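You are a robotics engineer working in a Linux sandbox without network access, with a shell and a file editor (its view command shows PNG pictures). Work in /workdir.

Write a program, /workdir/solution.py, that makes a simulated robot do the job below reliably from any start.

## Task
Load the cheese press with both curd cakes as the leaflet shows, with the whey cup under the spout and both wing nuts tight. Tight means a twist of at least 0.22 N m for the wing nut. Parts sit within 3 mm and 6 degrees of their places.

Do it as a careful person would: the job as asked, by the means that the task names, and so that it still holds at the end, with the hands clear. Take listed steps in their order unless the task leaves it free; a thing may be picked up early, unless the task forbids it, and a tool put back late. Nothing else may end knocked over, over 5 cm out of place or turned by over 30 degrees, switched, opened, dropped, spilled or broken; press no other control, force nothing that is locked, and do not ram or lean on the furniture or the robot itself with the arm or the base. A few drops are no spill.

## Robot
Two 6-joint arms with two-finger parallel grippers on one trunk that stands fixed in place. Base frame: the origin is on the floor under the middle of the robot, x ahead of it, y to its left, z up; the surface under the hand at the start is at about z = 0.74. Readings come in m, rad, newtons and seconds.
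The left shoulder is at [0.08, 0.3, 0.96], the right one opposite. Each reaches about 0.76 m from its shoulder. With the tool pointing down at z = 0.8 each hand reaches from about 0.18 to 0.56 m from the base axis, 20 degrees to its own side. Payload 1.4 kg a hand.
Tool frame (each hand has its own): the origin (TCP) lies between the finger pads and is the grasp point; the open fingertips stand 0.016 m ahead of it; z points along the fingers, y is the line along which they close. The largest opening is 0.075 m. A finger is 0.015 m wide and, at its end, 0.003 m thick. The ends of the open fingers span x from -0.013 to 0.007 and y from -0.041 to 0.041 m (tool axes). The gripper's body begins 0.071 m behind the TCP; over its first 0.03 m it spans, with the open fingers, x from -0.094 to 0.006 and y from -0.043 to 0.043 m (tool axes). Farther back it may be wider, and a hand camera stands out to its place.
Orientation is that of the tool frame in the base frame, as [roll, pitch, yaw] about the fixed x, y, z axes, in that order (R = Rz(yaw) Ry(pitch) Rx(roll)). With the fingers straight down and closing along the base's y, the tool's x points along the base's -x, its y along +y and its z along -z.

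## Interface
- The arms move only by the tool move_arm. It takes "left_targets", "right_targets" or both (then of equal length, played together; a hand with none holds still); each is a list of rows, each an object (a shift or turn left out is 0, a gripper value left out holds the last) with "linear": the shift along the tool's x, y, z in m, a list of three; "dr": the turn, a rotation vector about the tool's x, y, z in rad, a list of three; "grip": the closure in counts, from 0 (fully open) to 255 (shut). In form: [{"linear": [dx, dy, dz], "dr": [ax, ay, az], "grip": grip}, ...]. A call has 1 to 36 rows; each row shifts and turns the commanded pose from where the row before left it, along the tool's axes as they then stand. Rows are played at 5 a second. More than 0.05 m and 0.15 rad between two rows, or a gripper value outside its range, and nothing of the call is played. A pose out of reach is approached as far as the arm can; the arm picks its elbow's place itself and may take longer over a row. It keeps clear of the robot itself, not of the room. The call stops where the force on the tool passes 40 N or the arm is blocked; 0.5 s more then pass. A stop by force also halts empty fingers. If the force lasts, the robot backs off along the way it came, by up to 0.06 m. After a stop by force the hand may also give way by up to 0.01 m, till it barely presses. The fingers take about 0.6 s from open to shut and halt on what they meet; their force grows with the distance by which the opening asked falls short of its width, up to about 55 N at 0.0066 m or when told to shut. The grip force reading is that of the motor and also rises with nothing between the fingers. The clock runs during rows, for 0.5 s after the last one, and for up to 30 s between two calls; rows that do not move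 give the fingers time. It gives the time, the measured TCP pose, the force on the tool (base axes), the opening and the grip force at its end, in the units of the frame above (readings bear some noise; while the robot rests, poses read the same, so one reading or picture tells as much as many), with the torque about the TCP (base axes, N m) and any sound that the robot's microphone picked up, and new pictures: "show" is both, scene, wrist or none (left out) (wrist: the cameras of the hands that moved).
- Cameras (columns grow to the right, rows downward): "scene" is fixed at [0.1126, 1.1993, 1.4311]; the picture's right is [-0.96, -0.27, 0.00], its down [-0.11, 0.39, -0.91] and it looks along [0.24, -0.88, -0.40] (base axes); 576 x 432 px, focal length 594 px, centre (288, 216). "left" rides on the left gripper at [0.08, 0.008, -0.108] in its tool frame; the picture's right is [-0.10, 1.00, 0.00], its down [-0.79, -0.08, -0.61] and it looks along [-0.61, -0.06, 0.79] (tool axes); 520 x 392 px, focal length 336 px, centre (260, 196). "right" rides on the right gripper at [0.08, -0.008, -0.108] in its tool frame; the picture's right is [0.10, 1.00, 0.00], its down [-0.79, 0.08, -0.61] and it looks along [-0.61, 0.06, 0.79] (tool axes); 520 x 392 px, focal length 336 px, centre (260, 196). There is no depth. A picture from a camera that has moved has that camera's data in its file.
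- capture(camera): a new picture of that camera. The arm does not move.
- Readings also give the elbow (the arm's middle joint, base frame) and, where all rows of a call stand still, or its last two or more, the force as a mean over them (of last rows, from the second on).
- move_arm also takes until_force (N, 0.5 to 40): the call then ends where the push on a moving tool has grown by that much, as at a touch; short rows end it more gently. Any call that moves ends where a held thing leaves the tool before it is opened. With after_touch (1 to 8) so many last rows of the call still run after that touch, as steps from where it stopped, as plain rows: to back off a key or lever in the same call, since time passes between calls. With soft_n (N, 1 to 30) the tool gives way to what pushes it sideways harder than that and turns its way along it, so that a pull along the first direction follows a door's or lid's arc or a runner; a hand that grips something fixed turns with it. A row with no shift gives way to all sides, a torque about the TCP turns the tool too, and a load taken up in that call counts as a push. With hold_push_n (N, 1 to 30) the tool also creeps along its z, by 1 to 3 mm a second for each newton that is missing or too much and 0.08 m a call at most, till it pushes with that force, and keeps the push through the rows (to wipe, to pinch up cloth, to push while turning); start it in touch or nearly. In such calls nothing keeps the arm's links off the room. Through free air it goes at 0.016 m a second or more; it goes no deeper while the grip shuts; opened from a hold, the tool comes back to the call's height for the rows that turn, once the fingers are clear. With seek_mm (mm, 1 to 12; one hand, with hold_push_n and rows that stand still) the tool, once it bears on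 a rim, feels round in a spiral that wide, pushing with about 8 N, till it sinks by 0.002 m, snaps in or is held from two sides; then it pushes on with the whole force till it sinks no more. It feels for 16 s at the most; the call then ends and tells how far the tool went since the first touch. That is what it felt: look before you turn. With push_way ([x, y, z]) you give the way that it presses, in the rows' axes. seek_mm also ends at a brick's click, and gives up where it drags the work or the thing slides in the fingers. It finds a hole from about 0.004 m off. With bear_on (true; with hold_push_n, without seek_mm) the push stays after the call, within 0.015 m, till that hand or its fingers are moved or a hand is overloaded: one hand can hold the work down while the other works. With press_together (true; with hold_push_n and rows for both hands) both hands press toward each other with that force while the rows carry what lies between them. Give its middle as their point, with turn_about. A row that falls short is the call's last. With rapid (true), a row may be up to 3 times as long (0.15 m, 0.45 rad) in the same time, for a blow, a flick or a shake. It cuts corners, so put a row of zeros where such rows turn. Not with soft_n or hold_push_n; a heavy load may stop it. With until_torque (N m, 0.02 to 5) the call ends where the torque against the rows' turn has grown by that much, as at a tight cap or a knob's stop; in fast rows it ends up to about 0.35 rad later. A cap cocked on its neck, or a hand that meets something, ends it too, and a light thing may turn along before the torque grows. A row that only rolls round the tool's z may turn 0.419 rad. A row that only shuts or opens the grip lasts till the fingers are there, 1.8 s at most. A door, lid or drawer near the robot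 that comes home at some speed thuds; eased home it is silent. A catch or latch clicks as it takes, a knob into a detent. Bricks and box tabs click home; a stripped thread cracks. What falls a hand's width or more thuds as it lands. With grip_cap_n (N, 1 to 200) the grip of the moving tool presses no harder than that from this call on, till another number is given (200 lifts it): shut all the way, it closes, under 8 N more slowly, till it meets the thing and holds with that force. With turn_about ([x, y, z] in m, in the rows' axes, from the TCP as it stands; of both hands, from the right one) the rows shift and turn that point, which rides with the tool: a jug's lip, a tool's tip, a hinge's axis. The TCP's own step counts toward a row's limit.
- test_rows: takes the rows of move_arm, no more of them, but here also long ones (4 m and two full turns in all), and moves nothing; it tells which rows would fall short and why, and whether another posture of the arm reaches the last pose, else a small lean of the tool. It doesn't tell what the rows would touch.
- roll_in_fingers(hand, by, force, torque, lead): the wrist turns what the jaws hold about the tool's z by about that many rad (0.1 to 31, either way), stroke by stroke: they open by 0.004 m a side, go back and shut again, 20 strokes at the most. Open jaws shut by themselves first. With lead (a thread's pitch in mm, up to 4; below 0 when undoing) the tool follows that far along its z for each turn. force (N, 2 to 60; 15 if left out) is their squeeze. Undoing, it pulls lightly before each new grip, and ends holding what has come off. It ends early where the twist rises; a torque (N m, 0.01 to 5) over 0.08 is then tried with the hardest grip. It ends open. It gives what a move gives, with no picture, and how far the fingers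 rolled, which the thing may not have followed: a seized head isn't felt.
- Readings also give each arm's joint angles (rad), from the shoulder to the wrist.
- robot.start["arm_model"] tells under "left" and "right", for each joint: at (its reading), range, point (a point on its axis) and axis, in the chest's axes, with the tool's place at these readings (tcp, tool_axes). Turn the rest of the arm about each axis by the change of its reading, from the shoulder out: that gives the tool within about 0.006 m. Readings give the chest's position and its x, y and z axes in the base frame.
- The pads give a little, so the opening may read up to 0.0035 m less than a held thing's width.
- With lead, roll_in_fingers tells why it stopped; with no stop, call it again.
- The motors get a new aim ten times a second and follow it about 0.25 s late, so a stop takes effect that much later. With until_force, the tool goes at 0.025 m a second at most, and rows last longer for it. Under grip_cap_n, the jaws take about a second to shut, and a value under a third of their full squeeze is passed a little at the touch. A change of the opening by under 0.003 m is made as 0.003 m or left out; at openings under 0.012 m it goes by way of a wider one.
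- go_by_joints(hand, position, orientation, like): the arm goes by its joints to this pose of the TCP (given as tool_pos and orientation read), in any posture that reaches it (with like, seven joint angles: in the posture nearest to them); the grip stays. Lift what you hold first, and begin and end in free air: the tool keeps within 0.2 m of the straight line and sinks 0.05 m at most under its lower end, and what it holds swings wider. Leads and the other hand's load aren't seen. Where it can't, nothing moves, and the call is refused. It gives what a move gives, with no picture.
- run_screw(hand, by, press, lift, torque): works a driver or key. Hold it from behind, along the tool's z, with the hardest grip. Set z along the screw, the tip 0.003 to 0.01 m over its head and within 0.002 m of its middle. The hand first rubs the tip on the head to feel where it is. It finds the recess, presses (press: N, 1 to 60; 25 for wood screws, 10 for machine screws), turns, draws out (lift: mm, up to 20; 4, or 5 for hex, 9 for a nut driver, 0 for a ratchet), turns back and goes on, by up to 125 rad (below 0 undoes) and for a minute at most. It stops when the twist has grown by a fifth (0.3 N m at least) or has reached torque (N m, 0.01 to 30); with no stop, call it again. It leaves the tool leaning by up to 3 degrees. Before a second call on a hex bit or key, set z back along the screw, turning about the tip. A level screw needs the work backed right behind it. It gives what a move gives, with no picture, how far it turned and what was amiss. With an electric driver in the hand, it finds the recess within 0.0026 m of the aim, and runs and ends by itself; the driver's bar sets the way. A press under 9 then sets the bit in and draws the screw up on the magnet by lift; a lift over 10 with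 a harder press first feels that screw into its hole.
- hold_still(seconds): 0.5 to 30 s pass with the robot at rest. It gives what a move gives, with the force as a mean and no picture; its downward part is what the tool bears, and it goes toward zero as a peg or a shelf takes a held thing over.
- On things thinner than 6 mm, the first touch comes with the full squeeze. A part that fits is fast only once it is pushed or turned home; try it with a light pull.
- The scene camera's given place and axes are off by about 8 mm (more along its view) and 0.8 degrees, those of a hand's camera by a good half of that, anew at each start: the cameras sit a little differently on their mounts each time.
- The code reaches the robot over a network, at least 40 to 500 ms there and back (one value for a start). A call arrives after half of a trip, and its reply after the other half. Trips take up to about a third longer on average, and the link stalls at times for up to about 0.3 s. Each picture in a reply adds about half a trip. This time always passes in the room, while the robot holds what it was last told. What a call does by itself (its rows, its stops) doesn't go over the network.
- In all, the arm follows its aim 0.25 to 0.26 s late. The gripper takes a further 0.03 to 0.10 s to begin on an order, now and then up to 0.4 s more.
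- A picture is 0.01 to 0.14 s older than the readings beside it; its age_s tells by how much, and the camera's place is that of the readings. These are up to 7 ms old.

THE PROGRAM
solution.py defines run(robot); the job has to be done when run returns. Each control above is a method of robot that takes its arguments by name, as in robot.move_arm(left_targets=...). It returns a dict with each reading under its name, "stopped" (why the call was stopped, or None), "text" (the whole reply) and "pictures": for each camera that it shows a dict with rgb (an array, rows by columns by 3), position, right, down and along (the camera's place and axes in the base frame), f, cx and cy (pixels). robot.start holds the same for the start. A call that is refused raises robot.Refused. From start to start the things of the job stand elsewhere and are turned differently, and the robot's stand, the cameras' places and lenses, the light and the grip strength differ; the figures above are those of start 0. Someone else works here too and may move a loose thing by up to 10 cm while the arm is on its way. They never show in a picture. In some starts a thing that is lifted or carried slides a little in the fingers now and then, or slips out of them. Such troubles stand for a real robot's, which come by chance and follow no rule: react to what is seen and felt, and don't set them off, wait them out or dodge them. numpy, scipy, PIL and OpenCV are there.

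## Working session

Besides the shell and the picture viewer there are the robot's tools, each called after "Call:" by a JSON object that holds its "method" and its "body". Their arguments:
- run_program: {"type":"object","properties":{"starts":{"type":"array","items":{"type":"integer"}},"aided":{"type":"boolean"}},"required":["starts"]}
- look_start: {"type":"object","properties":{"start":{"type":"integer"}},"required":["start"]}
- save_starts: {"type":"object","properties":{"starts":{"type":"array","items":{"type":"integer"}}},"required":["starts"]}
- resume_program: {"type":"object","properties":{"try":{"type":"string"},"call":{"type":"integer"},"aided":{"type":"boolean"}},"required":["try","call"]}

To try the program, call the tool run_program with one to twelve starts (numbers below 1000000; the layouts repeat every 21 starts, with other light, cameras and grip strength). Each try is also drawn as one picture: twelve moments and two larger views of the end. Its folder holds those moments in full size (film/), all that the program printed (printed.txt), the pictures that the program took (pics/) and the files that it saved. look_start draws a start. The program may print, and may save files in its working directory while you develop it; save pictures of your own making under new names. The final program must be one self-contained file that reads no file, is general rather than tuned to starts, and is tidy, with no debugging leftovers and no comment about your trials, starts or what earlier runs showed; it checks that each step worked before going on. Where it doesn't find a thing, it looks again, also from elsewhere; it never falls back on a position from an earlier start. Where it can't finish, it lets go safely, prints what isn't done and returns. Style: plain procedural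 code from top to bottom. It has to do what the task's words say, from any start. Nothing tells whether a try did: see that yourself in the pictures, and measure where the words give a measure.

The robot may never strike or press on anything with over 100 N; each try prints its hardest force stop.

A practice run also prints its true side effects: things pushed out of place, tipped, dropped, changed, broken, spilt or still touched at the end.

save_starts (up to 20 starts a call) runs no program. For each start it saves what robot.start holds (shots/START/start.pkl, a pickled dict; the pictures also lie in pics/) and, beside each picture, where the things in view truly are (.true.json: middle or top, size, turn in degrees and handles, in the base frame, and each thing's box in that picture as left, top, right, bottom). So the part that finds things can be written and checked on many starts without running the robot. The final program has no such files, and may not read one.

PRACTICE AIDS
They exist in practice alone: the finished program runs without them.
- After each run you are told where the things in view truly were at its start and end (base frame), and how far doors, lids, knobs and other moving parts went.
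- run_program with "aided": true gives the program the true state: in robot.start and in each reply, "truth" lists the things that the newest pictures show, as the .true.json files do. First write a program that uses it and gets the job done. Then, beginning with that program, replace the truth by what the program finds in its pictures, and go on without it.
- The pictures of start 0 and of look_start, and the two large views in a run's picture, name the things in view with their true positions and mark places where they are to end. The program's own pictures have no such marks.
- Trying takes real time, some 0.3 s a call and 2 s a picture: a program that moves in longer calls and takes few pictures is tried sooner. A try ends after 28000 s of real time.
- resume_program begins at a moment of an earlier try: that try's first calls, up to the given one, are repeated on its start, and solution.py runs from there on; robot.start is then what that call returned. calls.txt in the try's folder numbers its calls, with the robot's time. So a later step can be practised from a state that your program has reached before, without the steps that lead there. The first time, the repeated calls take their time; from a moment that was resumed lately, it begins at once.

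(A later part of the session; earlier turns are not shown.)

```bash
cd /workdir/dev/src; cat 40_vision.py 45_search.py
```

```text
# ---------------------------------------------------------------- fitting models to pictures

MISFIT = np.diag(np.square([0.00015] * 3 + [0.001] * 3))
SLIPPED = np.array([0.004, 0.0005, 0.004, 0.03, 0.1, 0.03])
NUDGED = np.array([0.005, 0.005, 0, 0, 0, 0.08])
WAYS = 8


def as_bytes(shares):
    return np.round(255 * np.array(shares)).astype(np.uint8)


def make_view(arm, picture):
    """A picture with maps of its edges in eight directions: sharp, wider and widest."""
    rgb = np.asarray(picture['rgb'], np.float32)
    soft = cv2.GaussianBlur(rgb, (0, 0), 0.9)
    gain = 17.5 / (45 + cv2.blur(rgb.mean(2), (7, 7)))[..., None]
    gx, gy = gain * cv2.Sobel(soft, -1, 1, 0), gain * cv2.Sobel(soft, -1, 0, 1)
    xx, xy, yy = [(a * b).sum(2) for a, b in ((gx, gx), (gx, gy), (gy, gy))]
    maps = [[], [], []]
    for angle in np.arange(WAYS) * np.pi / WAYS:
        lead = float(np.cos(2 * angle)) * (xx - yy) + float(2 * np.sin(2 * angle)) * xy
        edge = np.maximum(lead / np.sqrt(xx + yy + 4) - 0.5, 0)
        edge /= edge + 5
        for level, size in zip(maps, (1, 3, 7)):
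            level.append(cv2.GaussianBlur(cv2.dilate(edge, np.ones((size, size))), (0, 0), 0.3 + 0.35 * size))
    warm = np.clip((np.log((soft[..., 0] + 8) / (soft[..., 2] + 8)) - 0.15) / 0.25, 0, 1)
    white = np.clip((soft.min(2) / np.percentile(soft.min(2), 70) - 1) / 0.5, 0, 1) * (1 - warm)
    return Record(arm=arm, q=arm.q, opening=arm.opening, image=cv2.GaussianBlur(rgb, (0, 0), 0.6),
                  maps=as_bytes(maps), colours=dict(warm=as_bytes(warm), cold=as_bytes(1 - warm), white=as_bytes(white)),
                  focal=picture['f'], centre=np.array([picture['cx'], picture['cy']]) - 0.5,
                  size=np.array(rgb.shape[1::-1]))


def camera_of(view):
    return chain(view.arm, view.q + joint_errors(view.arm, view.q))[0] @ mount_of(view.arm)


def project(view, points):
    return view.focal * points[..., :2] / np.maximum(points[..., 2:], 0.02) + view.centre


def in_picture(view, pixels, border):
    return ((pixels > border) & (pixels < view.size - 1 - border)).all(-1)


def image_edges(view, seen, points, ways):
    """Pixels and normals of edge points, and how the pixels move with the pose."""
    nudges = np.eye(6)[:, None] * 1e-6
    pixels = project(view, carry(seen, points))
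    tangent = unit(project(view, carry(seen, points + 1e-5 * ways)) - pixels)
    moved = project(view, carry(seen, points + nudges[..., :3] + np.cross(nudges[..., 3:], points)))
    return pixels, tangent[:, ::-1] * (-1, 1), np.moveaxis(moved - pixels, 0, 2) / 1e-6


def blockers(view, apart_from, fresh=True):
    """All solids that may hide something, in the camera's frame, with a margin for each."""
    from_base = inv(camera_of(view))
    found = [(t.shape, from_base @ place_of(t), 0.0005) for t in world.things if t is not apart_from]
    for arm in world.arms:
        if arm is view.arm:
            found += [(shape, inv(mount_of(arm)) @ at, 0.001) for shape, at in hand_parts(view.opening)[:3]]
        elif fresh:
            found += [(shape, from_base @ tool_of(arm) @ at, 0.003) for shape, at in hand_parts(arm.opening)]
    return found


def visible_edges(view, shape, seen, others):
    """Edge points of a shape that show in the view, a few pixels apart."""
    eye = inv(seen)[:3, 3]
    points, ways = outline(shape, eye)
    ahead = carry(seen, points)
    pixels = project(view, ahead)
    length = norm(project(view, carry(seen, points + 0.001 * ways)) - pixels, axis=1)
    keep = np.diff(np.floor(np.cumsum(length) / 4), prepend=0) > 0
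    keep &= (ahead[:, 2] > 0.04) & in_picture(view, pixels, 4)
    keep[keep] = ~covered(shape, points[keep], eye, -0.0001)
    for other, at, margin in others:
        keep[keep] = ~covered(other, carry(inv(at), ahead[keep]), inv(at)[:3, 3], margin)
    return points[keep], ways[keep]


def way_index(normals):
    return np.round(np.arctan2(normals[:, 1], normals[:, 0]) * WAYS / np.pi).astype(int) % WAYS


def edge_worth(pixels, normals):
    """Edges that lie on top of each other in the picture count only once."""
    apart = (pixels[:, None] - pixels).astype(np.float32)
    across = np.einsum('ijk,ik->ij', apart, normals.astype(np.float32))
    return np.minimum(1.6 / np.exp(-across ** 2 / 4 - (apart ** 2).sum(2) / 12.5).sum(1), 1)


def search_pose(view, pixels, normals, rates, worth, prior):
    """Coarse fit: draw poses from the prior and close in on those whose edges meet the picture's."""
    chosen = np.searchsorted(np.cumsum(worth), np.linspace(0, 0.999 * worth.sum(), min(len(pixels), 160)))
    pixels, way, rates = pixels[chosen], way_index(normals[chosen]), rates[chosen]
    values, vectors = np.linalg.eigh(prior)
    rates = rates @ (vectors * np.sqrt(np.maximum(values, 0)))
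    random = np.random.default_rng(0)
    draws = 1.3 * random.normal(size=(2500, 6))
    for _ in range(6):
        scatter = np.sqrt(np.mean(np.var(draws[:100] @ rates.reshape(-1, 6).T, axis=0)))
        at = np.clip(np.round(pixels + np.tensordot(draws, rates, (1, 2))), 0, view.size - 1).astype(int)
        score = view.maps[int(scatter > 2.5) + int(scatter > 7), way, at[..., 1], at[..., 0]].mean(1) / 255
        best = draws[np.argsort(0.004 * (draws ** 2).sum(1) - score)[:30]]
        draws = np.vstack([best[random.integers(0, 30, 700)], best])
        draws[:700] += 0.6 * random.normal(size=(700, 30)) @ (best - best.mean(0)) / np.sqrt(30)
    return vectors * np.sqrt(np.maximum(values, 0)) @ best[:5].mean(0)


def find_edges(view, pixels, normals, reach, gleam):
    """How far along its normal each point is from an edge, and how clear that edge is.
    On gleaming parts, thin bright lines count as edges too."""
    steps = np.arange(-reach - 2, reach + 2.1, 0.5)
    strip = 0
    for aside in (-1.3, 0, 1.3):
        at = pixels[:, None] + steps[:, None] * normals[:, None] + aside * normals[:, None, ::-1] * (1, -1)
        strip = strip + cv2.remap(view.image, at.astype(np.float32), None, cv2.INTER_CUBIC,
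                                  borderMode=cv2.BORDER_REPLICATE) / 3
    ridge = np.maximum(2 * strip[:, 2:-2] - strip[:, 4:] - strip[:, :-4], 0)
    slope = np.hypot(norm(strip[:, 3:-1] - strip[:, 1:-3], axis=2), gleam * norm(ridge, axis=2))
    slope *= 140 / (45 + strip.mean((1, 2)))[:, None]
    before, here, after = slope[:, :-2], slope[:, 1:-1], slope[:, 2:]
    clear = np.where((here >= before) & (here > after) & (here > 3), here / (here + 12), 0)
    offset = steps[3:-3] + 0.25 * (before - after) / np.minimum(before - 2 * here + after, -1e-6)
    best = (clear * np.exp(-2 * (steps[3:-3] / reach) ** 2)).argmax(1)[:, None]
    offset, clear = [np.take_along_axis(a, best, 1)[:, 0] for a in (offset, clear)]
    return np.where(clear > 0, offset, 0), clear


def fit_edges(view, shape, seen, prior, others):
    """Fit the pose of a shape in the camera's frame; None if too little of it is in view."""
    def posed(x):
        return seen @ frame(x[:3], x[3:])

    x = np.zeros(6)
    for stage, reach in enumerate((0, 4, 3, 2.5, 2, 2)):
        if stage in (0, 1, 3):
            points, ways = visible_edges(view, shape, posed(x), others)
            if len(points) < 12:
                return None
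        pixels, normals, rates = image_edges(view, posed(x), points, ways)
        across = np.einsum('ni,nij->nj', normals, rates)
        if stage in (0, 1, 3):
            worth = edge_worth(pixels, normals)
        if stage == 0:
            if np.mean(across @ prior * across) * 6 > 1.5:
                x = search_pose(view, pixels, normals, rates, worth, prior)
            continue
        offset, clear = find_edges(view, pixels, normals, reach, shape.gleam)
        wanted, miss = offset + across @ x, offset
        for _ in range(4):
            weight = worth * clear / (1 + (miss * 4 / reach) ** 2) ** 2
            info, pull = across.T * weight @ across, across.T * weight @ wanted
            x = prior @ np.linalg.solve(np.eye(6) + info @ prior, pull)
            miss = wanted - across @ x
    return Record(info=info, pull=pull, x=x, pose=posed(x), count=worth.sum(),
                  share=np.average(np.minimum(2 * clear, 1) * (np.abs(miss) < 1), weights=worth),
                  surprise=np.sqrt(max(x @ (pull - info @ x), 0)))


def camera_twists(arm, seen, twists):
    """How the pose of something in a camera's frame changes with each unknown."""
    camera = adjoint(inv(mount_of(arm))) @ tool_twists(arm)
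    camera[:, arm.index[MOUNT]] += np.eye(6)
    return twists - adjoint(inv(seen)) @ camera


def learn(fit, twists):
    """Kalman update from a fit."""
    spread = twists @ world.cov
    gain = spread.T @ inv(np.eye(6) + fit.info @ (spread @ twists.T + MISFIT))
    world.cov -= gain @ fit.info @ spread
    world.cov = (world.cov + world.cov.T) / 2
    correct(gain @ fit.pull)


def measure(view, thing, least=0.65, heeded=False):
    """Update the filter from one thing in a view; gives the share of its edges that was found.
    A heeded thing that fits badly where it should be is tried again as if it had shifted."""
    seen = inv(camera_of(view)) @ place_of(thing)
    twists = camera_twists(view.arm, seen, thing_twists(thing))
    prior, others = twists @ world.cov @ twists.T + MISFIT, blockers(view, thing)
    fit = fit_edges(view, thing.shape, seen, prior, others)
    if fit is None:
        return None
    if heeded and thing.kind != 'press' and fit.count > 30:
        spread, axes = (SLIPPED, inv(thing.pose)) if thing.holder else (NUDGED, np.eye(4))
        moves = adjoint(axes) * spread
        again = fit_edges(view, thing.shape, seen, prior + moves @ moves.T, others) if fit.share < 0.7 else None
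        if again and again.share > max(least + 0.08, fit.share + 0.15):
            loosen(thing, spread, axes)
            fit = again
        elif fit.surprise > 4 and fit.share > least + 0.05:
            loosen(thing, spread / 4, axes)
            fit.surprise /= 2
    if fit.share < least or fit.surprise > (6 if heeded else 4):
        return 0.0 if fit.count > 30 and fit.share < 0.5 else None
    learn(fit, twists)
    return fit.share


def measure_fingers(view):
    """The camera's mount follows from where the open fingers show."""
    arm = view.arm
    lines = [line * (1, s, 1) + (0, s * view.opening / 2, 0) for s in SIDES for line in (FINGER_EDGE[1:], FINGER_BACK)]
    shape = model(block(np.eye(4, 3) * 0.001, lines))
    seen = inv(mount_of(arm))
    twists = camera_twists(arm, seen, tool_twists(arm))
    fit = fit_edges(view, shape, seen, twists @ world.cov @ twists.T + MISFIT, [])
    if fit is None or fit.share < 0.45:
        return False
    learn(fit, twists)
    return True


# ---------------------------------------------------------------- searching the table

CELL = 0.003
PLAN = np.stack(np.meshgrid(np.arange(0.15, 0.78, CELL), np.arange(-0.7, 0.7, CELL), indexing='ij'), -1)


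def rectangle(x, y, z):
    return np.array([(x, y, z), (-x, y, z), (-x, -y, z), (x, -y, z), (x, y, z)])


def pattern(lines, colour, spots, period=0.0):
    """What marks a part from above: level edges, spots of a colour, and its turn of symmetry."""
    points, ways = along_lines(lines, sum(norm(np.diff(line, axis=0), axis=1).sum() for line in lines) / 48)
    return Record(points=points, ways=ways, colour=colour, spots=np.array(spots, float), period=period)


PATTERNS = dict(
    press=pattern([rectangle(0.058, 0.1245, BED), rectangle(0.124, 0.1343, PLATE)[1:3],
                   circle(CUP_X, 0, 0.028, 0.0165)], 'warm', rectangle(0.04, 0.08, BED), np.pi / 2),
    board=pattern([rectangle(0.085, 0.045, 0.012)], 'warm', rectangle(0.078, 0.038, 0.012), np.pi),
    cake=pattern([circle(0, 0, 0.0245, 0.044)], 'white', circle(0, 0, 0.016, 0.045, 6)),
    mould=pattern([circle(0, 0, 0.0285, 0.070)], 'cold', circle(0, 0, 0.02, 0.070, 6)),
    follower=pattern([circle(0, 0, 0.026, 0.0115), circle(0, 0, 0.011, 0.054)], 'warm',
                     np.vstack([circle(0, 0, 0.02, 0.0115, 5), circle(0, 0, 0.006, 0.054, 3)])),
    bar=pattern([rectangle(0.12, 0.016, 0.016)], 'warm', [(x, 0.008, 0.016) for x in np.linspace(-0.113, 0.113, 7)], np.pi),
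    pan=pattern([rectangle(0.0422, 0.0815, 0.018), *[circle(0, s * MOULD_Y, 0.032, 0.005) for s in SIDES],
                 *[np.array([(-0.074, s * 0.01, 0.011), (-0.043, s * 0.01, 0.011)]) for s in SIDES]],
                'cold', rectangle(0.03, 0.06, 0.005), 2 * np.pi),
    cup=pattern([circle(0, 0, 0.0215, 0.044)], 'cold', circle(0, 0, 0.014, 0.044, 6)),
    nut=pattern([circle(0, 0, 0.009, 0.012), rectangle(0.02, 0.002, 0.018)], 'warm',
                [(x, 0, 0.012) for x in (-0.016, -0.009, 0.009, 0.016)], np.pi))
STANDING = np.array([0.004, 0.004, 0.0001, 0.0005, 0.0005, 0.06])


def plan_layers(views, height, colour):
    """Edges in eight directions and a colour, as the views show them on a level plane."""
    sums = np.zeros((WAYS + 2, *PLAN.shape[:2]), np.float32)
    cells = np.dstack([PLAN, np.full(PLAN.shape[:2], height)])
    for view in views:
        ahead = carry(inv(camera_of(view)), cells)
        pixels = project(view, ahead)
        shown = (ahead[..., 2] > 0.06) & in_picture(view, pixels, 3) & (ahead[..., 2] < 0.6)
        for shape, at in hand_parts(view.opening)[:3]:
            to_part = inv(at) @ mount_of(view.arm)
            shown[shown] = ~covered(shape, carry(to_part, ahead[shown]), to_part[:3, 3], 0.0015)
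        column, row = np.round(pixels[shown]).astype(int).T
        by_x, by_y = [rate[shown] for rate in np.gradient(pixels, axis=(0, 1))]
        weight = np.minimum(np.abs(by_x[:, 0] * by_y[:, 1] - by_x[:, 1] * by_y[:, 0]) / 10, 1)
        for way, angle in enumerate(np.arange(WAYS) * np.pi / WAYS):
            tangent = by_x * np.cos(angle) + by_y * np.sin(angle)
            sums[way][shown] += weight / 255 * view.maps[1, way_index(tangent[:, ::-1] * (-1, 1)), row, column]
        sums[WAYS][shown] += weight / 255 * view.colours[colour][row, column]
        sums[-1][shown] += weight
    sums[:WAYS] += 0.005
    sums[WAYS] += 0.02
    return np.pad(sums[:-1] / (sums[-1] + 0.04), ((0, 0), (64, 64), (64, 64)))


def likely_places(views, kind, floor, allowed):
    """The places where the pattern of a part matches best."""
    marks = PATTERNS[kind]
    layers = {z: plan_layers(views, floor + z, marks.colour)
              for z in set(np.r_[marks.points[:, 2], marks.spots[:, 2]].round(4))}

    def mean_at(points, channels):
        total = 0
        for (i, j), z, channel in zip(np.round(points[:, :2] / CELL).astype(int) + 64, points[:, 2].round(4), channels):
            total = total + layers[z][channel, i:i + PLAN.shape[0], j:j + PLAN.shape[1]]
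        return total / len(points)

    count = int(marks.period * norm(marks.points[:, :2], axis=1).max() / 0.005) + 1
    yaws = (np.arange(count) - count // 2) * marks.period / count
    best, best_yaw = np.zeros(PLAN.shape[:2]), np.zeros(PLAN.shape[:2])
    for yaw in yaws:
        turned = upright(0, 0, 0, yaw)
        score = (mean_at(carry(turned, marks.points), way_index(carry(turned, marks.ways)))
                 * mean_at(carry(turned, marks.spots), [WAYS] * len(marks.spots)) * allowed)
        best_yaw[score > best] = yaw
        best = np.maximum(best, score)
    places = []
    for _ in range(7):
        cell = np.unravel_index(best.argmax(), best.shape)
        if best[cell] > 0.06:
            places.append((best[cell], upright(*PLAN[cell], floor, best_yaw[cell])))
        best[norm(PLAN - PLAN[cell], axis=2) < 0.012] = 0
    return places


def judge_place(views, kind, pose, slack, apart_from):
    """Fit the whole model at a likely place; gives how well it matches and the better place."""
    prior = np.diag(np.square(slack * np.array([0.004, 0.004, 0.002, 0.008, 0.008, 0.04])))
    fits = []
    for view in sorted(views, key=lambda view: norm(camera_of(view)[:3, 3] - pose[:3, 3])):
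        seen = inv(camera_of(view)) @ pose
        if seen[2, 3] > 0.05 and len(fits) < 4:
            fit = fit_edges(view, SHAPES[kind], seen, prior, blockers(view, apart_from, False))
            if fit:
                fits.append((fit, camera_of(view) @ fit.pose))
    if not fits:
        return 0.0, pose
    weights = np.array([fit.count for fit, _ in fits])
    share = weights @ [fit.share for fit, _ in fits] / (weights.sum() + 12)
    found = max(fits, key=lambda pair: pair[0].count * pair[0].share)[1]
    return share, upright(*found[:2, 3], pose[2, 3], yaw_of(found))


def search(views, kind, floor=TABLE, within=2.0, slack=1.0, apart_from=None):
    """Places of a kind of part where nothing else is known to stand, the clearest first.
    A thing that is missed is sought within some way of where it was."""
    allowed = np.ones(PLAN.shape[:2], np.float32)
    if apart_from:
        allowed *= norm(PLAN - place_of(apart_from)[:2, 3], axis=2) < within
    cells = np.c_[PLAN.reshape(-1, 2), np.full(allowed.size, floor + 0.004)]
    for thing in world.things:
        if thing is not apart_from and not thing.holder:
            local = carry(inv(thing.pose), cells)
            inside = ((local > thing.shape.low - (0.006, 0.006, 0)) & (local < thing.shape.high + (0.006, 0.006, 0))).all(1)
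            allowed[inside.reshape(allowed.shape)] = 0
    found = []
    for score, pose in likely_places(views, kind, floor, allowed):
        share, pose = judge_place(views, kind, pose, slack, apart_from)
        found.append(Record(share=share, pose=pose, score=score * share))
    return sorted(found, key=lambda place: -place.score)
```

```bash
cd /workdir/dev/src; cat 50_motion.py 60_look.py 70_plan.py
```

```text
# ---------------------------------------------------------------- moving

def play(arm, aims, grip=None, **options):
    """Send joint aims as rows, in as many calls as it takes."""
    rows = []
    for aim in aims:
        ends = chain(arm, np.array([arm.aim, aim]))[0]
        whole = inv(ends[0]) @ ends[1]
        parts = int(max(norm(whole[:3, 3]) / 0.047, norm(turn_of(whole)) / 0.14)) + 1
        poses = chain(arm, np.linspace(arm.aim, aim, parts + 1))[0]
        rows += [dict(linear=step[:3, 3].tolist(), dr=turn_of(step).tolist()) for step in inv(poses[:-1]) @ poses[1:]]
        arm.aim = aim
    if grip is not None:
        rows[0]['grip'] = grip
    for part in np.array_split(rows, (len(rows) + 35) // 36):
        take_reading(world.robot.move_arm(**{arm.name + '_targets': list(part)}, **options))
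        stopped, short = world.reading['stopped'], 'out of reach' in world.reading['text']
        if stopped or short:
            arm.aim, arm.astray = (arm.q, 0) if stopped else (led(arm, arm.q, 0), 3)
            if grip is None:
                raise Trouble(f"the {arm.name} arm {stopped or 'fell short of its aim'}")


def drive_terms(arm, q, way):
    lever, one = gravity_levers(arm, q), np.ones_like(q)
    load = -WEIGHTS[arm.held.kind] * gravity_levers(arm, q, arm.held.pose[:3, 3]) if arm.held else 0 * q
    return np.stack([one, lever, q - (0, 0.4, 1.5, 0.6, 1.57, 0), load, way * one, way * np.abs(lever), one, way * one], -1)


def led(arm, q, way):
    """The aim that brings the joints to q, where each moves the given way."""
    return q + (drive_terms(arm, q, way) * arm.drive).sum(-1)


def refresh_drive(arm, terms, kept):
    """Forget some terms of the lead, in part."""
    scale = np.ones((6, 8))
    scale[:, terms] = np.reshape(kept, (-1, 1))
    arm.drive = DRIVE_USUAL + (arm.drive - DRIVE_USUAL) * scale
    arm.drive_cov = (arm.drive_cov * scale[:, None] * scale[..., None]
                     + np.eye(8) * ((1 - scale ** 2) * DRIVE_SPREAD ** 2)[:, None])


def learn_drive(arm, aim, way, stuck):
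    terms = drive_terms(arm, arm.q, way) * np.abs(way)[:, None]
    spread = np.einsum('jab,jb->ja', arm.drive_cov, terms)
    gain = spread / ((spread * terms).sum(1) + 0.0012 ** 2)[:, None]
    arm.drive += gain * (aim + 0.002 * way * stuck - led(arm, arm.q, way))[:, None]
    arm.drive_cov -= gain[..., None] * spread[:, None]


def follow(arm, path, step=0.025, free=True, **options):
    """Go through true joint angles.  Each aim leads by the friction of the joints that move,
    and the last one lets them rest.  What is missed in free air improves that lead,
    or shows where the robot has its aim after a row fell short."""
    goals = [arm.q] + [q - joint_errors(arm, q) for q in path]
    change = np.abs(goals[-1] - goals[0])
    refresh_drive(arm, slice(6, 8), 0.96 * np.exp(-change / 0.2 - norm(change) / 0.8))
    aims, way = [], np.zeros(6)
    for start, end in zip(goals, goals[1:]):
        before, way = way, np.where(np.abs(end - start) > 0.0008, np.sign(end - start), 0)
        if (way != before).any():
            aims.append(led(arm, start, 0.75 * way))
        ends = chain(arm, np.array([start, end]))[0]
        whole = inv(ends[0]) @ ends[1]
        count = int(max(norm(whole[:3, 3]), 0.25 * norm(turn_of(whole))) / step) + 1
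        aims += list(led(arm, np.linspace(start, end, count + 1)[1:], way))
    play(arm, aims + aims[-1:] * 2 + [led(arm, goals[-1], 0)], **options)
    if free and arm.astray:
        arm.aim, arm.astray = arm.aim + np.abs(way) * (arm.q - goals[-1]), arm.astray - 1
    elif free:
        if np.abs(goals[-1] - arm.q).max() > 0.08:
            raise Trouble(f'the {arm.name} arm did not get to where it was sent')
        learn_drive(arm, aims[-1], way, arm.q == goals[0])


def through(arm, poses, near=None):
    """Joint angles for a row of tool poses."""
    path, room = solve_joints(arm, poses, joints_of(arm) if near is None else near)
    if room.min() < -0.5:
        raise Trouble(f'the {arm.name} arm cannot reach that far')
    return path


def straight(arm, pose):
    """Joint angles along the straight way of the tool to a pose."""
    now = tool_of(arm)
    shift, turn = pose[:3, 3] - now[:3, 3], turn_of(pose @ inv(now))
    count = int(max(norm(shift), 0.2 * norm(turn)) / 0.02) + 1
    return through(arm, [frame(now[:3, 3] + part * shift, part * turn) @ shifted(now, -now[:3, 3])
                         for part in np.arange(1, count + 1) / count])


def slide(arm, shift, step=0.012, **options):
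    follow(arm, straight(arm, shifted(tool_of(arm), shift)), step, **options)


def settle(arm, goal, point, within, weights, tries, free=True):
    """Bring a frame that rides on the tool to its goal, with few joints and those that slip least."""
    for attempt in range(tries + 1):
        pose, rates = chain(arm, joints_of(arm))
        now = pose @ point
        miss = np.r_[goal[:3, 3] - now[:3, 3], turn_of(goal @ inv(now))] * weights
        if norm(miss) < within or attempt == tries:
            return norm(miss) < 2 * within
        rates[:3] += np.cross(rates[3:].T, now[:3, 3] - pose[:3, 3]).T
        rates *= np.array(weights)[:, None]
        choices = []
        for used in (np.arange(1, 64)[:, None] >> np.arange(6)) & 1:
            part = rates * used
            change = np.linalg.solve(part.T @ part + 1e-5 * np.eye(6), part.T @ miss)
            choices.append((norm(part @ change - miss) ** 2 + (0.0013 * norm(part)) ** 2, change))
        cost, change = min(choices, key=lambda choice: choice[0])
        if cost > 1.5 * norm(miss) ** 2 or np.abs(change).max() < 0.0008:
            return norm(miss) < 2 * within
        follow(arm, [joints_of(arm) + change], 0.012, free)


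def set_grip(arm, opening, force=200):
    count = int(np.clip(round(255 * (1 - opening / OPEN)), 0, 255))
    play(arm, [arm.aim] * 3, count, grip_cap_n=force)


# ---------------------------------------------------------------- keeping clear

SHELF = model(box(-0.15, 0.19, -0.42, 0.42, TABLE, 0.88, ''), step=0.1)
ROOM = 0.03


def hand_skin(opening):
    return np.vstack([carry(at, shape.skin) for shape, at in hand_parts(opening)])


def moving_skin(arm):
    load = [carry(arm.held.pose, arm.held.shape.skin)] if arm.held else []
    return np.vstack([hand_skin(arm.opening)] + load)


def scenery(apart_from):
    return [(t.shape, place_of(t)) for t in world.things if t is not apart_from] + [(SHELF, np.eye(4))]


def obstacles(arm):
    """What an arm may run into, as shapes with their poses."""
    other = other_than(arm)
    return scenery(arm.held) + [(shape, tool_of(other) @ at) for shape, at in hand_parts(other.opening)]


def clearance(poses, skin, around):
    """For each tool pose, the gap between the skin and the table or the obstacles, up to ROOM."""
    points = carry(poses, skin)
    gap = np.minimum(points[..., 2].min(1) - TABLE, ROOM)
    for shape, at in around:
        corners = carry(at, np.stack(np.meshgrid(*zip(shape.low, shape.high)), -1).reshape(-1, 3))
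        which, point = np.nonzero(((points > corners.min(0) - ROOM) & (points < corners.max(0) + ROOM)).all(2))
        np.minimum.at(gap, which, distance(shape, carry(inv(at), points[which, point])))
    return gap


def plan_route(arm, goal, margin):
    """Shortest clear way to joint angles, through places above and short of both ends."""
    ends = np.array([joints_of(arm), goal])
    anchors = chain(arm, np.linspace(*ends, 3))[0]
    places = []
    for anchor in anchors:
        inward, backward = unit(np.array([arm.base - anchor[:3, 3], -anchor[:3, 2] - anchor[:3, 0]]) * (1, 1, 0))
        places += [shifted(anchor, up * UP + back) for up in (0, 0.04, 0.09, 0.15, 0.22)
                   for back in (0 * UP, 0.05 * inward, 0.11 * inward, 0.18 * inward, 0.09 * backward) if up or back.any()]
    nodes, room = solve_joints(arm, places)
    nodes = np.vstack([ends, nodes[room > 0]])
    skin, around = moving_skin(arm), obstacles(arm)
    marks = carry(chain(arm, nodes)[0], np.array([(0, 0, 0), (0.1, 0, -0.1), (-0.05, 0.1, -0.1)]))
    lengths = norm(marks[:, None] - marks, axis=3).max(2)
    at_ends = clearance(anchors[::2], skin, around)

    def clear(a, b):
        poses = chain(arm, np.linspace(nodes[a], nodes[b], int(lengths[a, b] / 0.012) + 2))[0]
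        away = norm(poses[:, None, :3, 3] - anchors[::2, :3, 3], axis=2)
        wanted = np.minimum((at_ends - 0.002 + 0.1 * away).min(1), margin)
        return all((clearance(poses[k::3], skin, around) > wanted[k::3]).all() for k in (2, 1, 0) if k < len(poses))

    queue, reached = [(0.0, 0.0, [0])], set()
    while queue:
        _, cost, route = heapq.heappop(queue)
        node = route[-1]
        if node in reached or (node and not clear(*route[-2:])):
            continue
        if node == 1:
            return nodes[route[1:]]
        reached.add(node)
        for onward in set(range(len(nodes))) - reached:
            total = cost + lengths[node, onward] + 0.04
            heapq.heappush(queue, (total + 1.3 * lengths[onward, 1], total, route + [onward]))
    return None


def travel(arm, pose):
    goal, room = solve_joints(arm, pose)
    if room[0] < -0.5:
        raise Trouble(f'the {arm.name} arm cannot reach that far')
    for margin in (0.022, 0.012):
        route = plan_route(arm, goal[0], margin)
        if route is not None:
            return follow(arm, route)
    raise Trouble(f'the {arm.name} arm finds no clear way')


def reachable(arm, poses):
    """The first of some poses that the arm reaches with room to spare, or else the last."""
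    poses = np.array(poses)
    fine = (solve_joints(arm, poses)[1] > 0) & (clearance(poses, moving_skin(arm), obstacles(arm)) > 0.015)
    return poses[fine.argmax()] if fine.any() else poses[-1]


# ---------------------------------------------------------------- looking

PRESS_VIEWS = ((0.72, 0.40, 1.00, -0.45, 0.25), (0.62, 0.36, 0.98, 0.0, 0.15), (0.25, 0.40, 0.99, 0.75, 0.35),
               (0.75, 0.42, 0.96, -0.55, 0.7), (0.45, 0.37, 0.95, 0.1, 0.65, 0.3))
TABLE_VIEWS = ((0.30, 0.24, 0.99, 0.0, 0.0), (0.15, 0.44, 0.97, -0.1, 0.2), (-0.25, 0.44, 0.97, 0.0, 0.2),
               (-0.45, 0.27, 0.98, 0.0, 0.0), (-0.05, 0.33, 0.98, 0.0, 0.05))
REST = (-0.05, 0.30, 0.98, 0.0, 0.3)
PARTS = dict(board=1, cake=2, mould=2, follower=2, bar=1, pan=1, cup=1, nut=2)


def take_view(arm):
    return make_view(arm, world.robot.capture(camera=arm.name)['pictures'][arm.name])


def look(arm, *heeded):
    """Measure all that the hand's camera shows, and note how clearly each thing is seen."""
    view = take_view(arm)
    first = [thing for thing in world.things if thing is world.press or thing.holder or thing in heeded]
    for thing in first:
        thing.share = measure(view, thing, 0.5, True)
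    for thing in world.things:
        if thing not in first:
            thing.share = measure(view, thing)
    return view


def sight(arm, thing, *heeded):
    view = look(arm, thing, *heeded)
    if not thing.share:
        thing.lost = not thing.holder
        raise Trouble(f'the {thing.kind} is not where it was')
    return view


def around_shoulder(arm, bearing, reach, height, turn, lean, spin=0.0):
    """A tool pose by its place from the shoulder; angles count toward the robot's middle."""
    heading = -arm.side * bearing
    position = (arm.base[0] + reach * np.cos(heading), arm.base[1] + reach * np.sin(heading), height)
    return leaning(position, heading - arm.side * turn, lean, arm.side * spin)


def rest(arm):
    pose = around_shoulder(arm, *REST)
    if norm((pose - tool_of(arm))[:3, 3]) > 0.03:
        travel(arm, pose)


def survey(stations, aside=0.0):
    """Take pictures of the table from high up; the fingers and the press in them calibrate the arms."""
    views = []
    for arm in world.arms:
        for bearing, *station in stations:
            follow(arm, solve_joints(arm, around_shoulder(arm, bearing + aside, *station))[0])
            views.append(take_view(arm))
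            measure_fingers(views[-1])
            for place in [] if world.press else search(views[-1:], 'press', slack=4):
                if place.share > 0.65 and not world.press:
                    world.press = add_thing('press', place.pose, STANDING * (6, 6, 1, 1, 1, 1))
            if world.press:
                measure(views[-1], world.press)
        follow(arm, solve_joints(arm, around_shoulder(arm, *REST))[0])
    return views


def floors_for(kind):
    return (TABLE + SHAPES['board'].high[2], TABLE) if kind == 'cake' else (TABLE,)


def find_parts():
    for arm in world.arms:
        measure_fingers(take_view(arm))
        slide(arm, (REST[2] - tool_of(arm)[2, 3]) * UP, 0.025)
    for aside in (0, -0.14, -0.07):
        views = survey(PRESS_VIEWS + TABLE_VIEWS, aside)
        for kind, count in PARTS.items():
            for floor in floors_for(kind):
                for place in search(views, kind, floor) if world.press and len(all_of(kind)) < count else []:
                    new = all(norm((place.pose - twin.pose)[:2, 3]) > 0.03 for twin in all_of(kind))
                    if new and len(all_of(kind)) < count and place.share > (0.45 if kind == 'board' else 0.58):
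                        add_thing(kind, place.pose, STANDING)
        missing = [kind for kind, count in PARTS.items() if len(all_of(kind)) < count and kind != 'board']
        if not missing:
            return
    raise Trouble('not found: ' + ', '.join(missing))


def overlook(arm, point, aside, away):
    """A tool pose from which the camera shows a point over the fingertips, from about so far away."""
    heading = np.arctan2(*(point - arm.base)[1::-1]) + aside
    return reachable(arm, [leaning(point, heading, lean) @ frame((away + more) * np.array([0.44, 0, -0.9]) - arm.mount[:3, 3])
                           for more in (0, 0.04, 0.08, 0.14) for lean in (0.05, 0.25, 0.45, 0.6)])


def spot(thing, views, within, least):
    """Search views for a thing that is not where it was."""
    places = [place for floor in floors_for(thing.kind) for place in search(views, thing.kind, floor, within, apart_from=thing)]
    best = max([place for place in places if place.share > least], key=lambda place: place.score, default=None)
    if best:
        reset_thing(thing, best.pose, STANDING)
        thing.lost = False
    return best is not None


def find_again(thing):
    """Look for a thing from above its last place, then from around that, then all over the table."""
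    point, views = thing.pose[:3, 3], []
    arm = world.arms[int(point[1] < 0)]
    rest(other_than(arm))
    for aside, step in ((0, (0, 0, 0)), (0.5, (0.08, 0, 0)), (-0.5, (-0.08, 0, 0)), (0, (0, 0.1, 0)), (0, (0, -0.1, 0))):
        try:
            travel(arm, overlook(arm, point + step, aside, 0.32))
        except Trouble:
            continue
        views.append(look(arm, thing))
        thing.lost = (thing.share or 0) < 0.7
        if not thing.lost or spot(thing, views, 0.12 + 0.04 * len(views), 0.64):
            return
    rest(arm)
    if not spot(thing, survey(PRESS_VIEWS[:2] + TABLE_VIEWS), 2.0, 0.6):
        raise Trouble(f'the {thing.kind} cannot be found')


# ---------------------------------------------------------------- choosing grips

PAD = np.array([0.003, 0, 0.014])
ANY = np.radians(np.arange(-180, 180, 10))
LEANS = np.radians(np.arange(10, 66, 5))
BACK = 0.045


def hold(point, width, force, headings=ANY, spare=0.020, squeeze=0.0):
    """A way to hold a part: where the pads go, and from which sides of it the fingers may come."""
    return Record(point=np.array(point, float), width=width, force=force, headings=headings,
                  opening=min(width + spare, OPEN), squeeze=squeeze)


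HOLDS = dict(
    cup=[hold((0, 0, 0.024), 0.0488, 12)],
    pan=[hold((-0.056, 0, 0.0058), 0.0238, 200, [0])],
    mould=[hold((0, 0, 0.048), 0.0592, 10)],
    cake=[hold((0, 0, 0.035), 0.051, 3, squeeze=0.005)],
    follower=[hold((0, 0, 0.034), 0.022, 25)],
    bar=[hold((s * -0.055, 0, 0.0058), 0.032, 200, [np.pi * (s < 0)]) for s in SIDES],
    nut=[hold((0, 0, 0.0052), 0.018, 30, np.radians([-10, 0, 10, 170, 180, 190]), 0.024),
         hold((0, 0, 0.009), 0.044, 20, np.radians([-90, 90]))])


def grip_pose(way, heading, lean):
    """The tool in the frame of the part that it holds."""
    return leaning(way.point, heading, lean) @ frame(-PAD)


def backed(pose, by):
    return pose @ frame((0, 0, -by))


def grip_costs(arm, thing, place, grips, rise, opening, slack=0.0):
    """How awkward each grip is where the thing stands at a place, comes from above or goes up."""
    poses = place @ grips
    stops = np.stack([poses, backed(poses, BACK / 2), backed(poses, BACK), shifted(poses, rise * UP)], 1)
    room = np.full(len(poses), -1.0)
    ahead = np.einsum('ni,ni->n', poses[:, :2, 2], unit(poses[:, :2, 3] - arm.base[:2])) > -0.15
    if ahead.any():
        room[ahead] = solve_joints(arm, stops[ahead])[1].reshape(-1, 4).min(1) + 20 * slack
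    costs = np.full(len(poses), np.inf)
    fit = room > 0
    if fit.any():
        skin, around = hand_skin(opening), scenery(thing)
        tips = skin[:, 2] > -0.012
        stops = stops[fit].reshape(-1, 4, 4)
        body = clearance(stops, skin[~tips], around).reshape(-1, 4).min(1)
        body = np.minimum(body, 0.005 + clearance(poses[fit], skin[skin[:, 2] < -0.06], [(thing.shape, place)]))
        ends = clearance(stops, skin[tips], around).reshape(-1, 4).min(1)
        cost = 0.15 / (room[fit] + 0.1) + (0.007 / np.maximum(body, 1e-4)) ** 2 + 0.003 / np.maximum(ends, 1e-4)
        costs[fit] = np.where((body + slack > 0.003) & (ends + slack > 0.001), cost, np.inf)
    return costs


def plan_move(arm, thing, goal, rise, turns):
    """The best grip to carry a thing to a goal, where it may stand at any of some turns."""
    plans = []
    for way in HOLDS[thing.kind]:
        grips = np.array([grip_pose(way, heading, lean) for lean in LEANS for heading in way.headings])
        taking = grip_costs(arm, thing, thing.pose, grips, 0.025, way.opening).reshape(len(LEANS), -1)
        costs = taking + 0.4 * (LEANS[:, None] - 0.55) ** 2 + 8 * max(-arm.side * thing.pose[1, 3] - 0.05, 0)
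        for turn in (0,) if way.headings is ANY or np.isinf(taking).all() else turns:
            putting = grip_costs(arm, thing, goal @ upright(0, 0, 0, turn), grips, rise, way.width + 0.010).reshape(taking.shape)
            total = (costs + (putting.min(1, keepdims=True) if way.headings is ANY else putting)).ravel()
            plans.append(Record(arm=arm, thing=thing, way=way, grip=grips[total.argmin()], turn=turn, cost=total.min()))
    return cheapest(plans)


def cheapest(plans):
    return min(plans, key=lambda plan: plan.cost)


def best_turn(thing, goal, rise, turns):
    """How to turn a thing at its goal, now that it shows how it sits in the fingers."""
    arm = thing.holder
    grips = np.array([upright(0, 0, 0, turn) @ inv(thing.pose) for turn in turns])
    costs = grip_costs(arm, thing, goal, grips, rise, arm.way.width + 0.010, 0.002)
    if np.isinf(costs).all():
        raise Trouble(f'the {thing.kind} sits badly in the fingers')
    return turns[costs.argmin()]
```

```bash
cd /workdir/dev/src; cat 80_handle.py 84_bar.py
```

```text
# ---------------------------------------------------------------- taking and putting

LEVEL = (1, 1, 0.5, 0.025, 0.025, 0.002)
SQUARE = (1, 1, 0.5, 0.04, 0.04, 0.06)
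GRIPPED = np.array([0.0004, 0.001, 0.0004, 0.008, 0.02, 0.008])
RELEASED = np.array([0.0008, 0.0008, 0.0015, 0.02, 0.02, 0.01])
ASKEW = np.array([0.002, 0.002, 0.002, 0.05, 0.05, 0.03])


def loose_things():
    return [thing for thing in world.things if thing.kind in HOLDS and not thing.done and not thing.holder]


def shut_on(arm, thing, way):
    if way.squeeze:
        set_grip(arm, way.width - 0.001, way.force)
    set_grip(arm, 0, way.force)
    if abs(arm.opening - way.width + max(way.squeeze, 0.001)) > 0.004:
        raise Trouble(f'the fingers missed the {thing.kind}')
    hand_over(thing, arm)
    arm.way = way
    refresh_drive(arm, slice(3, 4), 0)
    thing.pose = shifted(thing.pose, (0, -carry(thing.pose, way.point[None])[0, 1], 0))
    loosen(thing, GRIPPED, inv(thing.pose))
    if way.squeeze:
        thing.shape = squeezed(thing.shape, thing.pose[1, :3], arm.opening / way.width)


def rise(arm, by):
    """Lift straight up, also under a load that is heavier than thought."""
    goal = shifted(tool_of(arm), by * UP)
    for _ in range(4):
        follow(arm, straight(arm, goal), 0.012)
        if (goal - tool_of(arm))[2, 3] < 0.005:
            return
    raise Trouble(f'the {arm.name} arm does not come up')


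def draw_back(arm, by=BACK):
    follow(arm, straight(arm, backed(tool_of(arm), by)), 0.012, free=False)


def take(plan):
    """Close in on a thing in steps, measuring it at each, and lift it."""
    arm, thing = plan.arm, plan.thing
    rest(other_than(arm))
    set_grip(arm, plan.way.opening)
    grip = thing.pose @ plan.grip
    travel(arm, reachable(arm, [shifted(backed(grip, back), up * UP) for back in (0.10, 0.07, BACK) for up in (0.04, 0.02, 0)]))
    view = sight(arm, thing)
    for other in loose_things():
        if other.share == 0 and norm((other.pose - grip)[:2, 3]) < 0.25:
            spot(other, [view], 0.12, 0.72)
    travel(arm, backed(thing.pose @ plan.grip, BACK))
    sight(arm, thing)
    if np.isinf(grip_costs(arm, thing, thing.pose, plan.grip[None], 0.025, plan.way.opening, 0.002)[0]):
        raise Trouble(f'there is no room to take the {thing.kind} that way')
    follow(arm, straight(arm, shifted(thing.pose @ plan.grip, 0.004 * UP)), 0.012)
    sight(arm, thing)
    settle(arm, thing.pose @ plan.grip @ frame(PAD), frame(PAD), 0.001, (1, 1, 1, 0.04, 0.04, 0.04), 5)
    thing.source = upright(*thing.pose[:3, 3], yaw_of(thing.pose))
    shut_on(arm, thing, plan.way)
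    rise(arm, 0.025)
    sight(arm, thing)


def let_go(arm, height):
    """Open the fingers round a thing that then stands at this height, and draw them back."""
    thing = arm.held
    set_grip(arm, arm.way.width + 0.010)
    hand_over(thing, None)
    loosen(thing, RELEASED)
    thing.pose = shifted(thing.pose, (height - thing.pose[2, 3]) * UP)
    draw_back(arm)


def set_down(thing, place):
    arm = thing.holder
    travel(arm, shifted(place, 0.02 * UP) @ inv(thing.pose))
    look(arm)
    settle(arm, shifted(place, 0.01 * UP), thing.pose, 0.002, LEVEL, 2)
    follow(arm, straight(arm, shifted(place, -0.002 * UP) @ inv(thing.pose)), 0.004, free=False)
    let_go(arm, place[2, 3])
    sight(arm, thing)


def sinking(arm, thing):
    """How the thing moves for each metre that it sinks when the shoulder alone lowers the arm."""
    pose, rates = chain(arm, joints_of(arm))
    rate = rates[:3, 1] + np.cross(rates[3:, 1], place_of(thing)[:3, 3] - pose[:3, 3])
    return rate / -rate[2], np.eye(6)[1] / -rate[2]


def rod_frame(side, height, yaw=0.0):
    return world.press.pose @ upright(0, side * ROD_Y, height, yaw)


def watch_rod(arm, side):
    """Hold the camera near the top of a rod."""
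    top = rod_frame(side, ROD_TOP)[:3, 3]
    travel(arm, reachable(arm, [leaning(top + (-away * np.cos(heading), -away * np.sin(heading), 0.05), heading, lean)
                                for heading in -arm.side * np.radians([70, 60, 50, 40]) for lean in (0.6, 0.75)
                                for away in (0.06, 0.09, 0.12)]))


def seat_in(base, place, mouth, until, within, play=0.0, front=0.0, turns=ANY, rod=0):
    """A seat by its place on a base.  Its mouth is so high, a part is let go so high, has to be
    lined up within so much and has so much play.  It may have to come in from the front,
    or go over a rod, which the other hand's camera then watches."""
    return Record(base=base, place=place, mouth=mouth, until=until, within=within, play=play, front=front,
                  turns=turns, rod=rod, lowest=max(until, 0), rise=mouth - max(until, 0) + 0.015)


def over_seat(seat, height, turn=0.0):
    return upright(*carry(seat.base.pose, seat.place + height * UP[None])[0], yaw_of(seat.base.pose) + turn)


def line_up(thing, seat, turn, aside):
    """Hold a thing just over the mouth of its seat."""
    arm, weights = thing.holder, SQUARE if len(seat.turns) == 1 else LEVEL
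    for _ in range(5):
        if seat.rod:
            look(other_than(arm), thing)
        sight(arm, thing, seat.base)
        goal = shifted(over_seat(seat, seat.mouth, turn), aside - 0.0025 * sinking(arm, thing)[0])
        if settle(arm, goal, thing.pose, seat.within, weights, 0) and norm((place_of(thing) - goal)[:2, 3]) < 1.3 * seat.within:
            return
        settle(arm, goal, thing.pose, 0.8 * seat.within, weights, 4)


def check_seat(arm, thing, seat):
    """Make sure that a thing sits where it belongs, if need be from other sides."""
    look(arm, thing, seat.base)
    for aside in (0, 0.4, -0.4):
        if not thing.share:
            loosen(thing, ASKEW * abs(aside))
            travel(arm, overlook(arm, thing.pose[:3, 3] + thing.shape.high[2] * UP, aside, 0.2))
            look(arm, thing, seat.base)
    thing.lost = not thing.share
    miss = inv(over_seat(seat, 0)) @ thing.pose
    turned = abs(yaw_of(miss)) if len(seat.turns) == 1 else 0
    if thing.lost or norm(miss[:3, 3]) > 0.003 + seat.play or max(tilt_of(miss), turned) > 0.09:
        raise Trouble(f'the {thing.kind} does not sit in its place')


def put(thing, seat):
    """Lower a held thing into its seat and let go."""
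    arm = thing.holder
    turn = best_turn(thing, over_seat(seat, seat.lowest), seat.rise, seat.turns)

    def at(height, short=0.0):
        return over_seat(seat, height, turn) @ frame((-short, 0, 0))

    travel(arm, at(seat.mouth + 0.015, seat.front) @ inv(thing.pose))
    if seat.front:
        sight(arm, thing, seat.base)
        settle(arm, at(seat.mouth + 0.015, seat.front), thing.pose, 0.002, SQUARE, 3)
        follow(arm, straight(arm, at(seat.mouth + 0.012) @ inv(thing.pose)), 0.012)
    if seat.rod:
        watch_rod(other_than(arm), seat.rod)
    for aside in seat.within * 1.5 * np.array([(0, 0, 0), (0, 0, 0), (1, 0, 0), (-1, 0, 0), (0, 1, 0), (0, -1, 0)]):
        line_up(thing, seat, turn, aside)
        entered = joints_of(arm) + sinking(arm, thing)[1] * ((place_of(thing) - at(seat.mouth))[2, 3] + 0.002)
        depths = np.linspace(seat.mouth - 0.002, seat.until, int((seat.mouth - seat.until) / 0.012) + 2)[1:]
        path = through(arm, [shifted(at(depth), aside) @ inv(thing.pose) for depth in depths], entered)
        follow(arm, [entered, *path], 0.004, free=False)
        look(arm)
        if (place_of(thing) - at(seat.lowest))[2, 3] < min(0.5 * (seat.mouth - seat.lowest), 0.006):
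            let_go(arm, at(0)[2, 3])
            return check_seat(arm, thing, seat)
        rise(arm, max((at(seat.mouth + 0.006) - place_of(thing))[2, 3], 0.008))
    raise Trouble(f'the {thing.kind} does not go into its seat')


# ---------------------------------------------------------------- the bar

FLAT = hold((0.080, 0, 0.008), 0.016, 200, spare=0.026)
BAR_REST = 0.169
HANDED = np.array([0.001, 0.001, 0.001, 0.03, 0.03, 0.03])


def plan_bar(bar, giver):
    """One hand lifts the bar by its sides.  No arm reaches over the rods with that grip,
    so the other hand takes it over in the air, by its top and bottom."""
    taker = other_than(giver)
    side = taker.side
    grips = np.array([leaning(FLAT.point + (0.02 * skew, -0.003 * side, 0), side * (skew - np.pi / 2), np.pi / 2,
                              side * np.pi / 2) @ frame(-PAD) for skew in np.radians([-5, 5, 12])])
    seat = world.press.pose @ upright(0, 0, BAR_REST, side * np.pi / 2)
    seated = grip_costs(taker, bar, seat, grips, 0.05, FLAT.width + 0.010)
    meetings = [upright(x, side * y, 1.0, side * yaw) for x in (0.36, 0.41) for y in (-0.13, -0.08) for yaw in (0.9, 1.2)]
    costs = np.array([seated + grip_costs(taker, bar, meeting, grips, 0, FLAT.opening) for meeting in meetings])
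    meeting, grip = np.unravel_index(costs.argmin(), costs.shape)
    plan = plan_move(giver, bar, meetings[meeting], 0, (0, np.pi))
    plan.cost += costs.min()
    plan.flip = upright(0, 0, 0, plan.turn)
    plan.meeting, plan.second = meetings[meeting] @ plan.flip, plan.flip @ grips[grip]
    return plan


def pass_bar(plan):
    bar, giver, taker = plan.thing, plan.arm, other_than(plan.arm)
    travel(giver, plan.meeting @ inv(bar.pose))
    sight(giver, bar)
    set_grip(taker, FLAT.opening)
    travel(taker, backed(place_of(bar) @ plan.second, 0.06))
    sight(taker, bar)
    settle(taker, backed(place_of(bar) @ plan.second, 0.04), np.eye(4), 0.002, SQUARE, 3)
    follow(taker, straight(taker, place_of(bar) @ plan.second), 0.012)
    sight(giver, bar)
    sight(taker, bar)
    settle(taker, place_of(bar) @ plan.second @ frame(PAD), frame(PAD), 0.0012, (1, 1, 1, 0.06, 0.06, 0.04), 5)
    shut_on(taker, bar, Record(**{**vars(FLAT), 'point': carry(plan.flip, FLAT.point[None])[0]}))
    bar.source, bar.flip = None, plan.flip
    loosen(bar, HANDED, inv(bar.pose))
    set_grip(giver, OPEN)
    draw_back(giver)
    look(giver, bar)
    sight(taker, bar)


def thread_bar(bar):
    """Slip the near hole over its rod with the far end a little raised, then the far one."""
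    arm, press = bar.holder, world.press
    watcher, side = other_than(arm), arm.side
    near, far = bar.flip @ frame((ROD_Y, 0, 0)), bar.flip @ frame((-ROD_Y, 0, 0))

    def over(rod, height, slope):
        return rod_frame(rod, ROD_TOP + height, side * np.pi / 2) @ frame(turn=(0, slope, 0))

    def height_of(hole):
        return (inv(press.pose) @ place_of(bar) @ hole)[2, 3] - ROD_TOP

    def see():
        look(watcher, bar)
        look(arm, bar)

    rest(watcher)
    travel(arm, over(side, 0.018, 0.035) @ inv(bar.pose @ near))
    watch_rod(watcher, -side)
    for _ in range(5):
        for _ in range(5):
            see()
            goal = shifted(over(side, 0, 0.035), -0.0025 * sinking(arm, bar)[0])
            if settle(arm, goal, bar.pose @ near, 0.0004, (1, 1, 0.4, 0.06, 0.015, 0.05), 0):
                break
            settle(arm, goal, bar.pose @ near, 0.0005, (1, 1, 0.4, 0.06, 0.015, 0.05), 4)
        follow(arm, [joints_of(arm) + sinking(arm, bar)[1] * (height_of(near) + 0.005)], 0.004, free=False)
        see()
        if height_of(near) < -0.0025:
            break
        rise(arm, 0.008)
    else:
        raise Trouble('the bar does not go over the first rod')
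    for _ in range(5):
        for _ in range(4):
            goal = over(-side, 0.002, 0.035)
            if settle(arm, goal, bar.pose @ far, 0.0005, (1, 0.3, 0.3, 0.05, 0.015, 0.15), 0):
                break
            settle(arm, goal, bar.pose @ far, 0.0005, (1, 0.3, 0.3, 0.05, 0.015, 0.15), 3, False)
            see()
        follow(arm, straight(arm, over(side, -0.007, -0.005) @ inv(bar.pose @ near)), 0.002, free=False)
        see()
        if height_of(far) < -0.003:
            break
        follow(arm, straight(arm, over(side, -0.005, 0.04) @ inv(bar.pose @ near)), 0.004, free=False)
        see()
    else:
        raise Trouble('the bar does not go over the second rod')
    follow(arm, straight(arm, over(side, BAR_REST - ROD_TOP - 0.001, 0) @ inv(bar.pose @ near)), 0.004, free=False)
    see()
    if max(height_of(near), height_of(far)) > BAR_REST - ROD_TOP + 0.012:
        raise Trouble('the bar jams on the rods')
    let_go(arm, rod_frame(0, BAR_REST)[2, 3])
    look(watcher, bar)
    sight(arm, bar)
    if max(height_of(near), height_of(far)) > BAR_REST - ROD_TOP + 0.004:
        raise Trouble('the bar does not lie on the followers')
```

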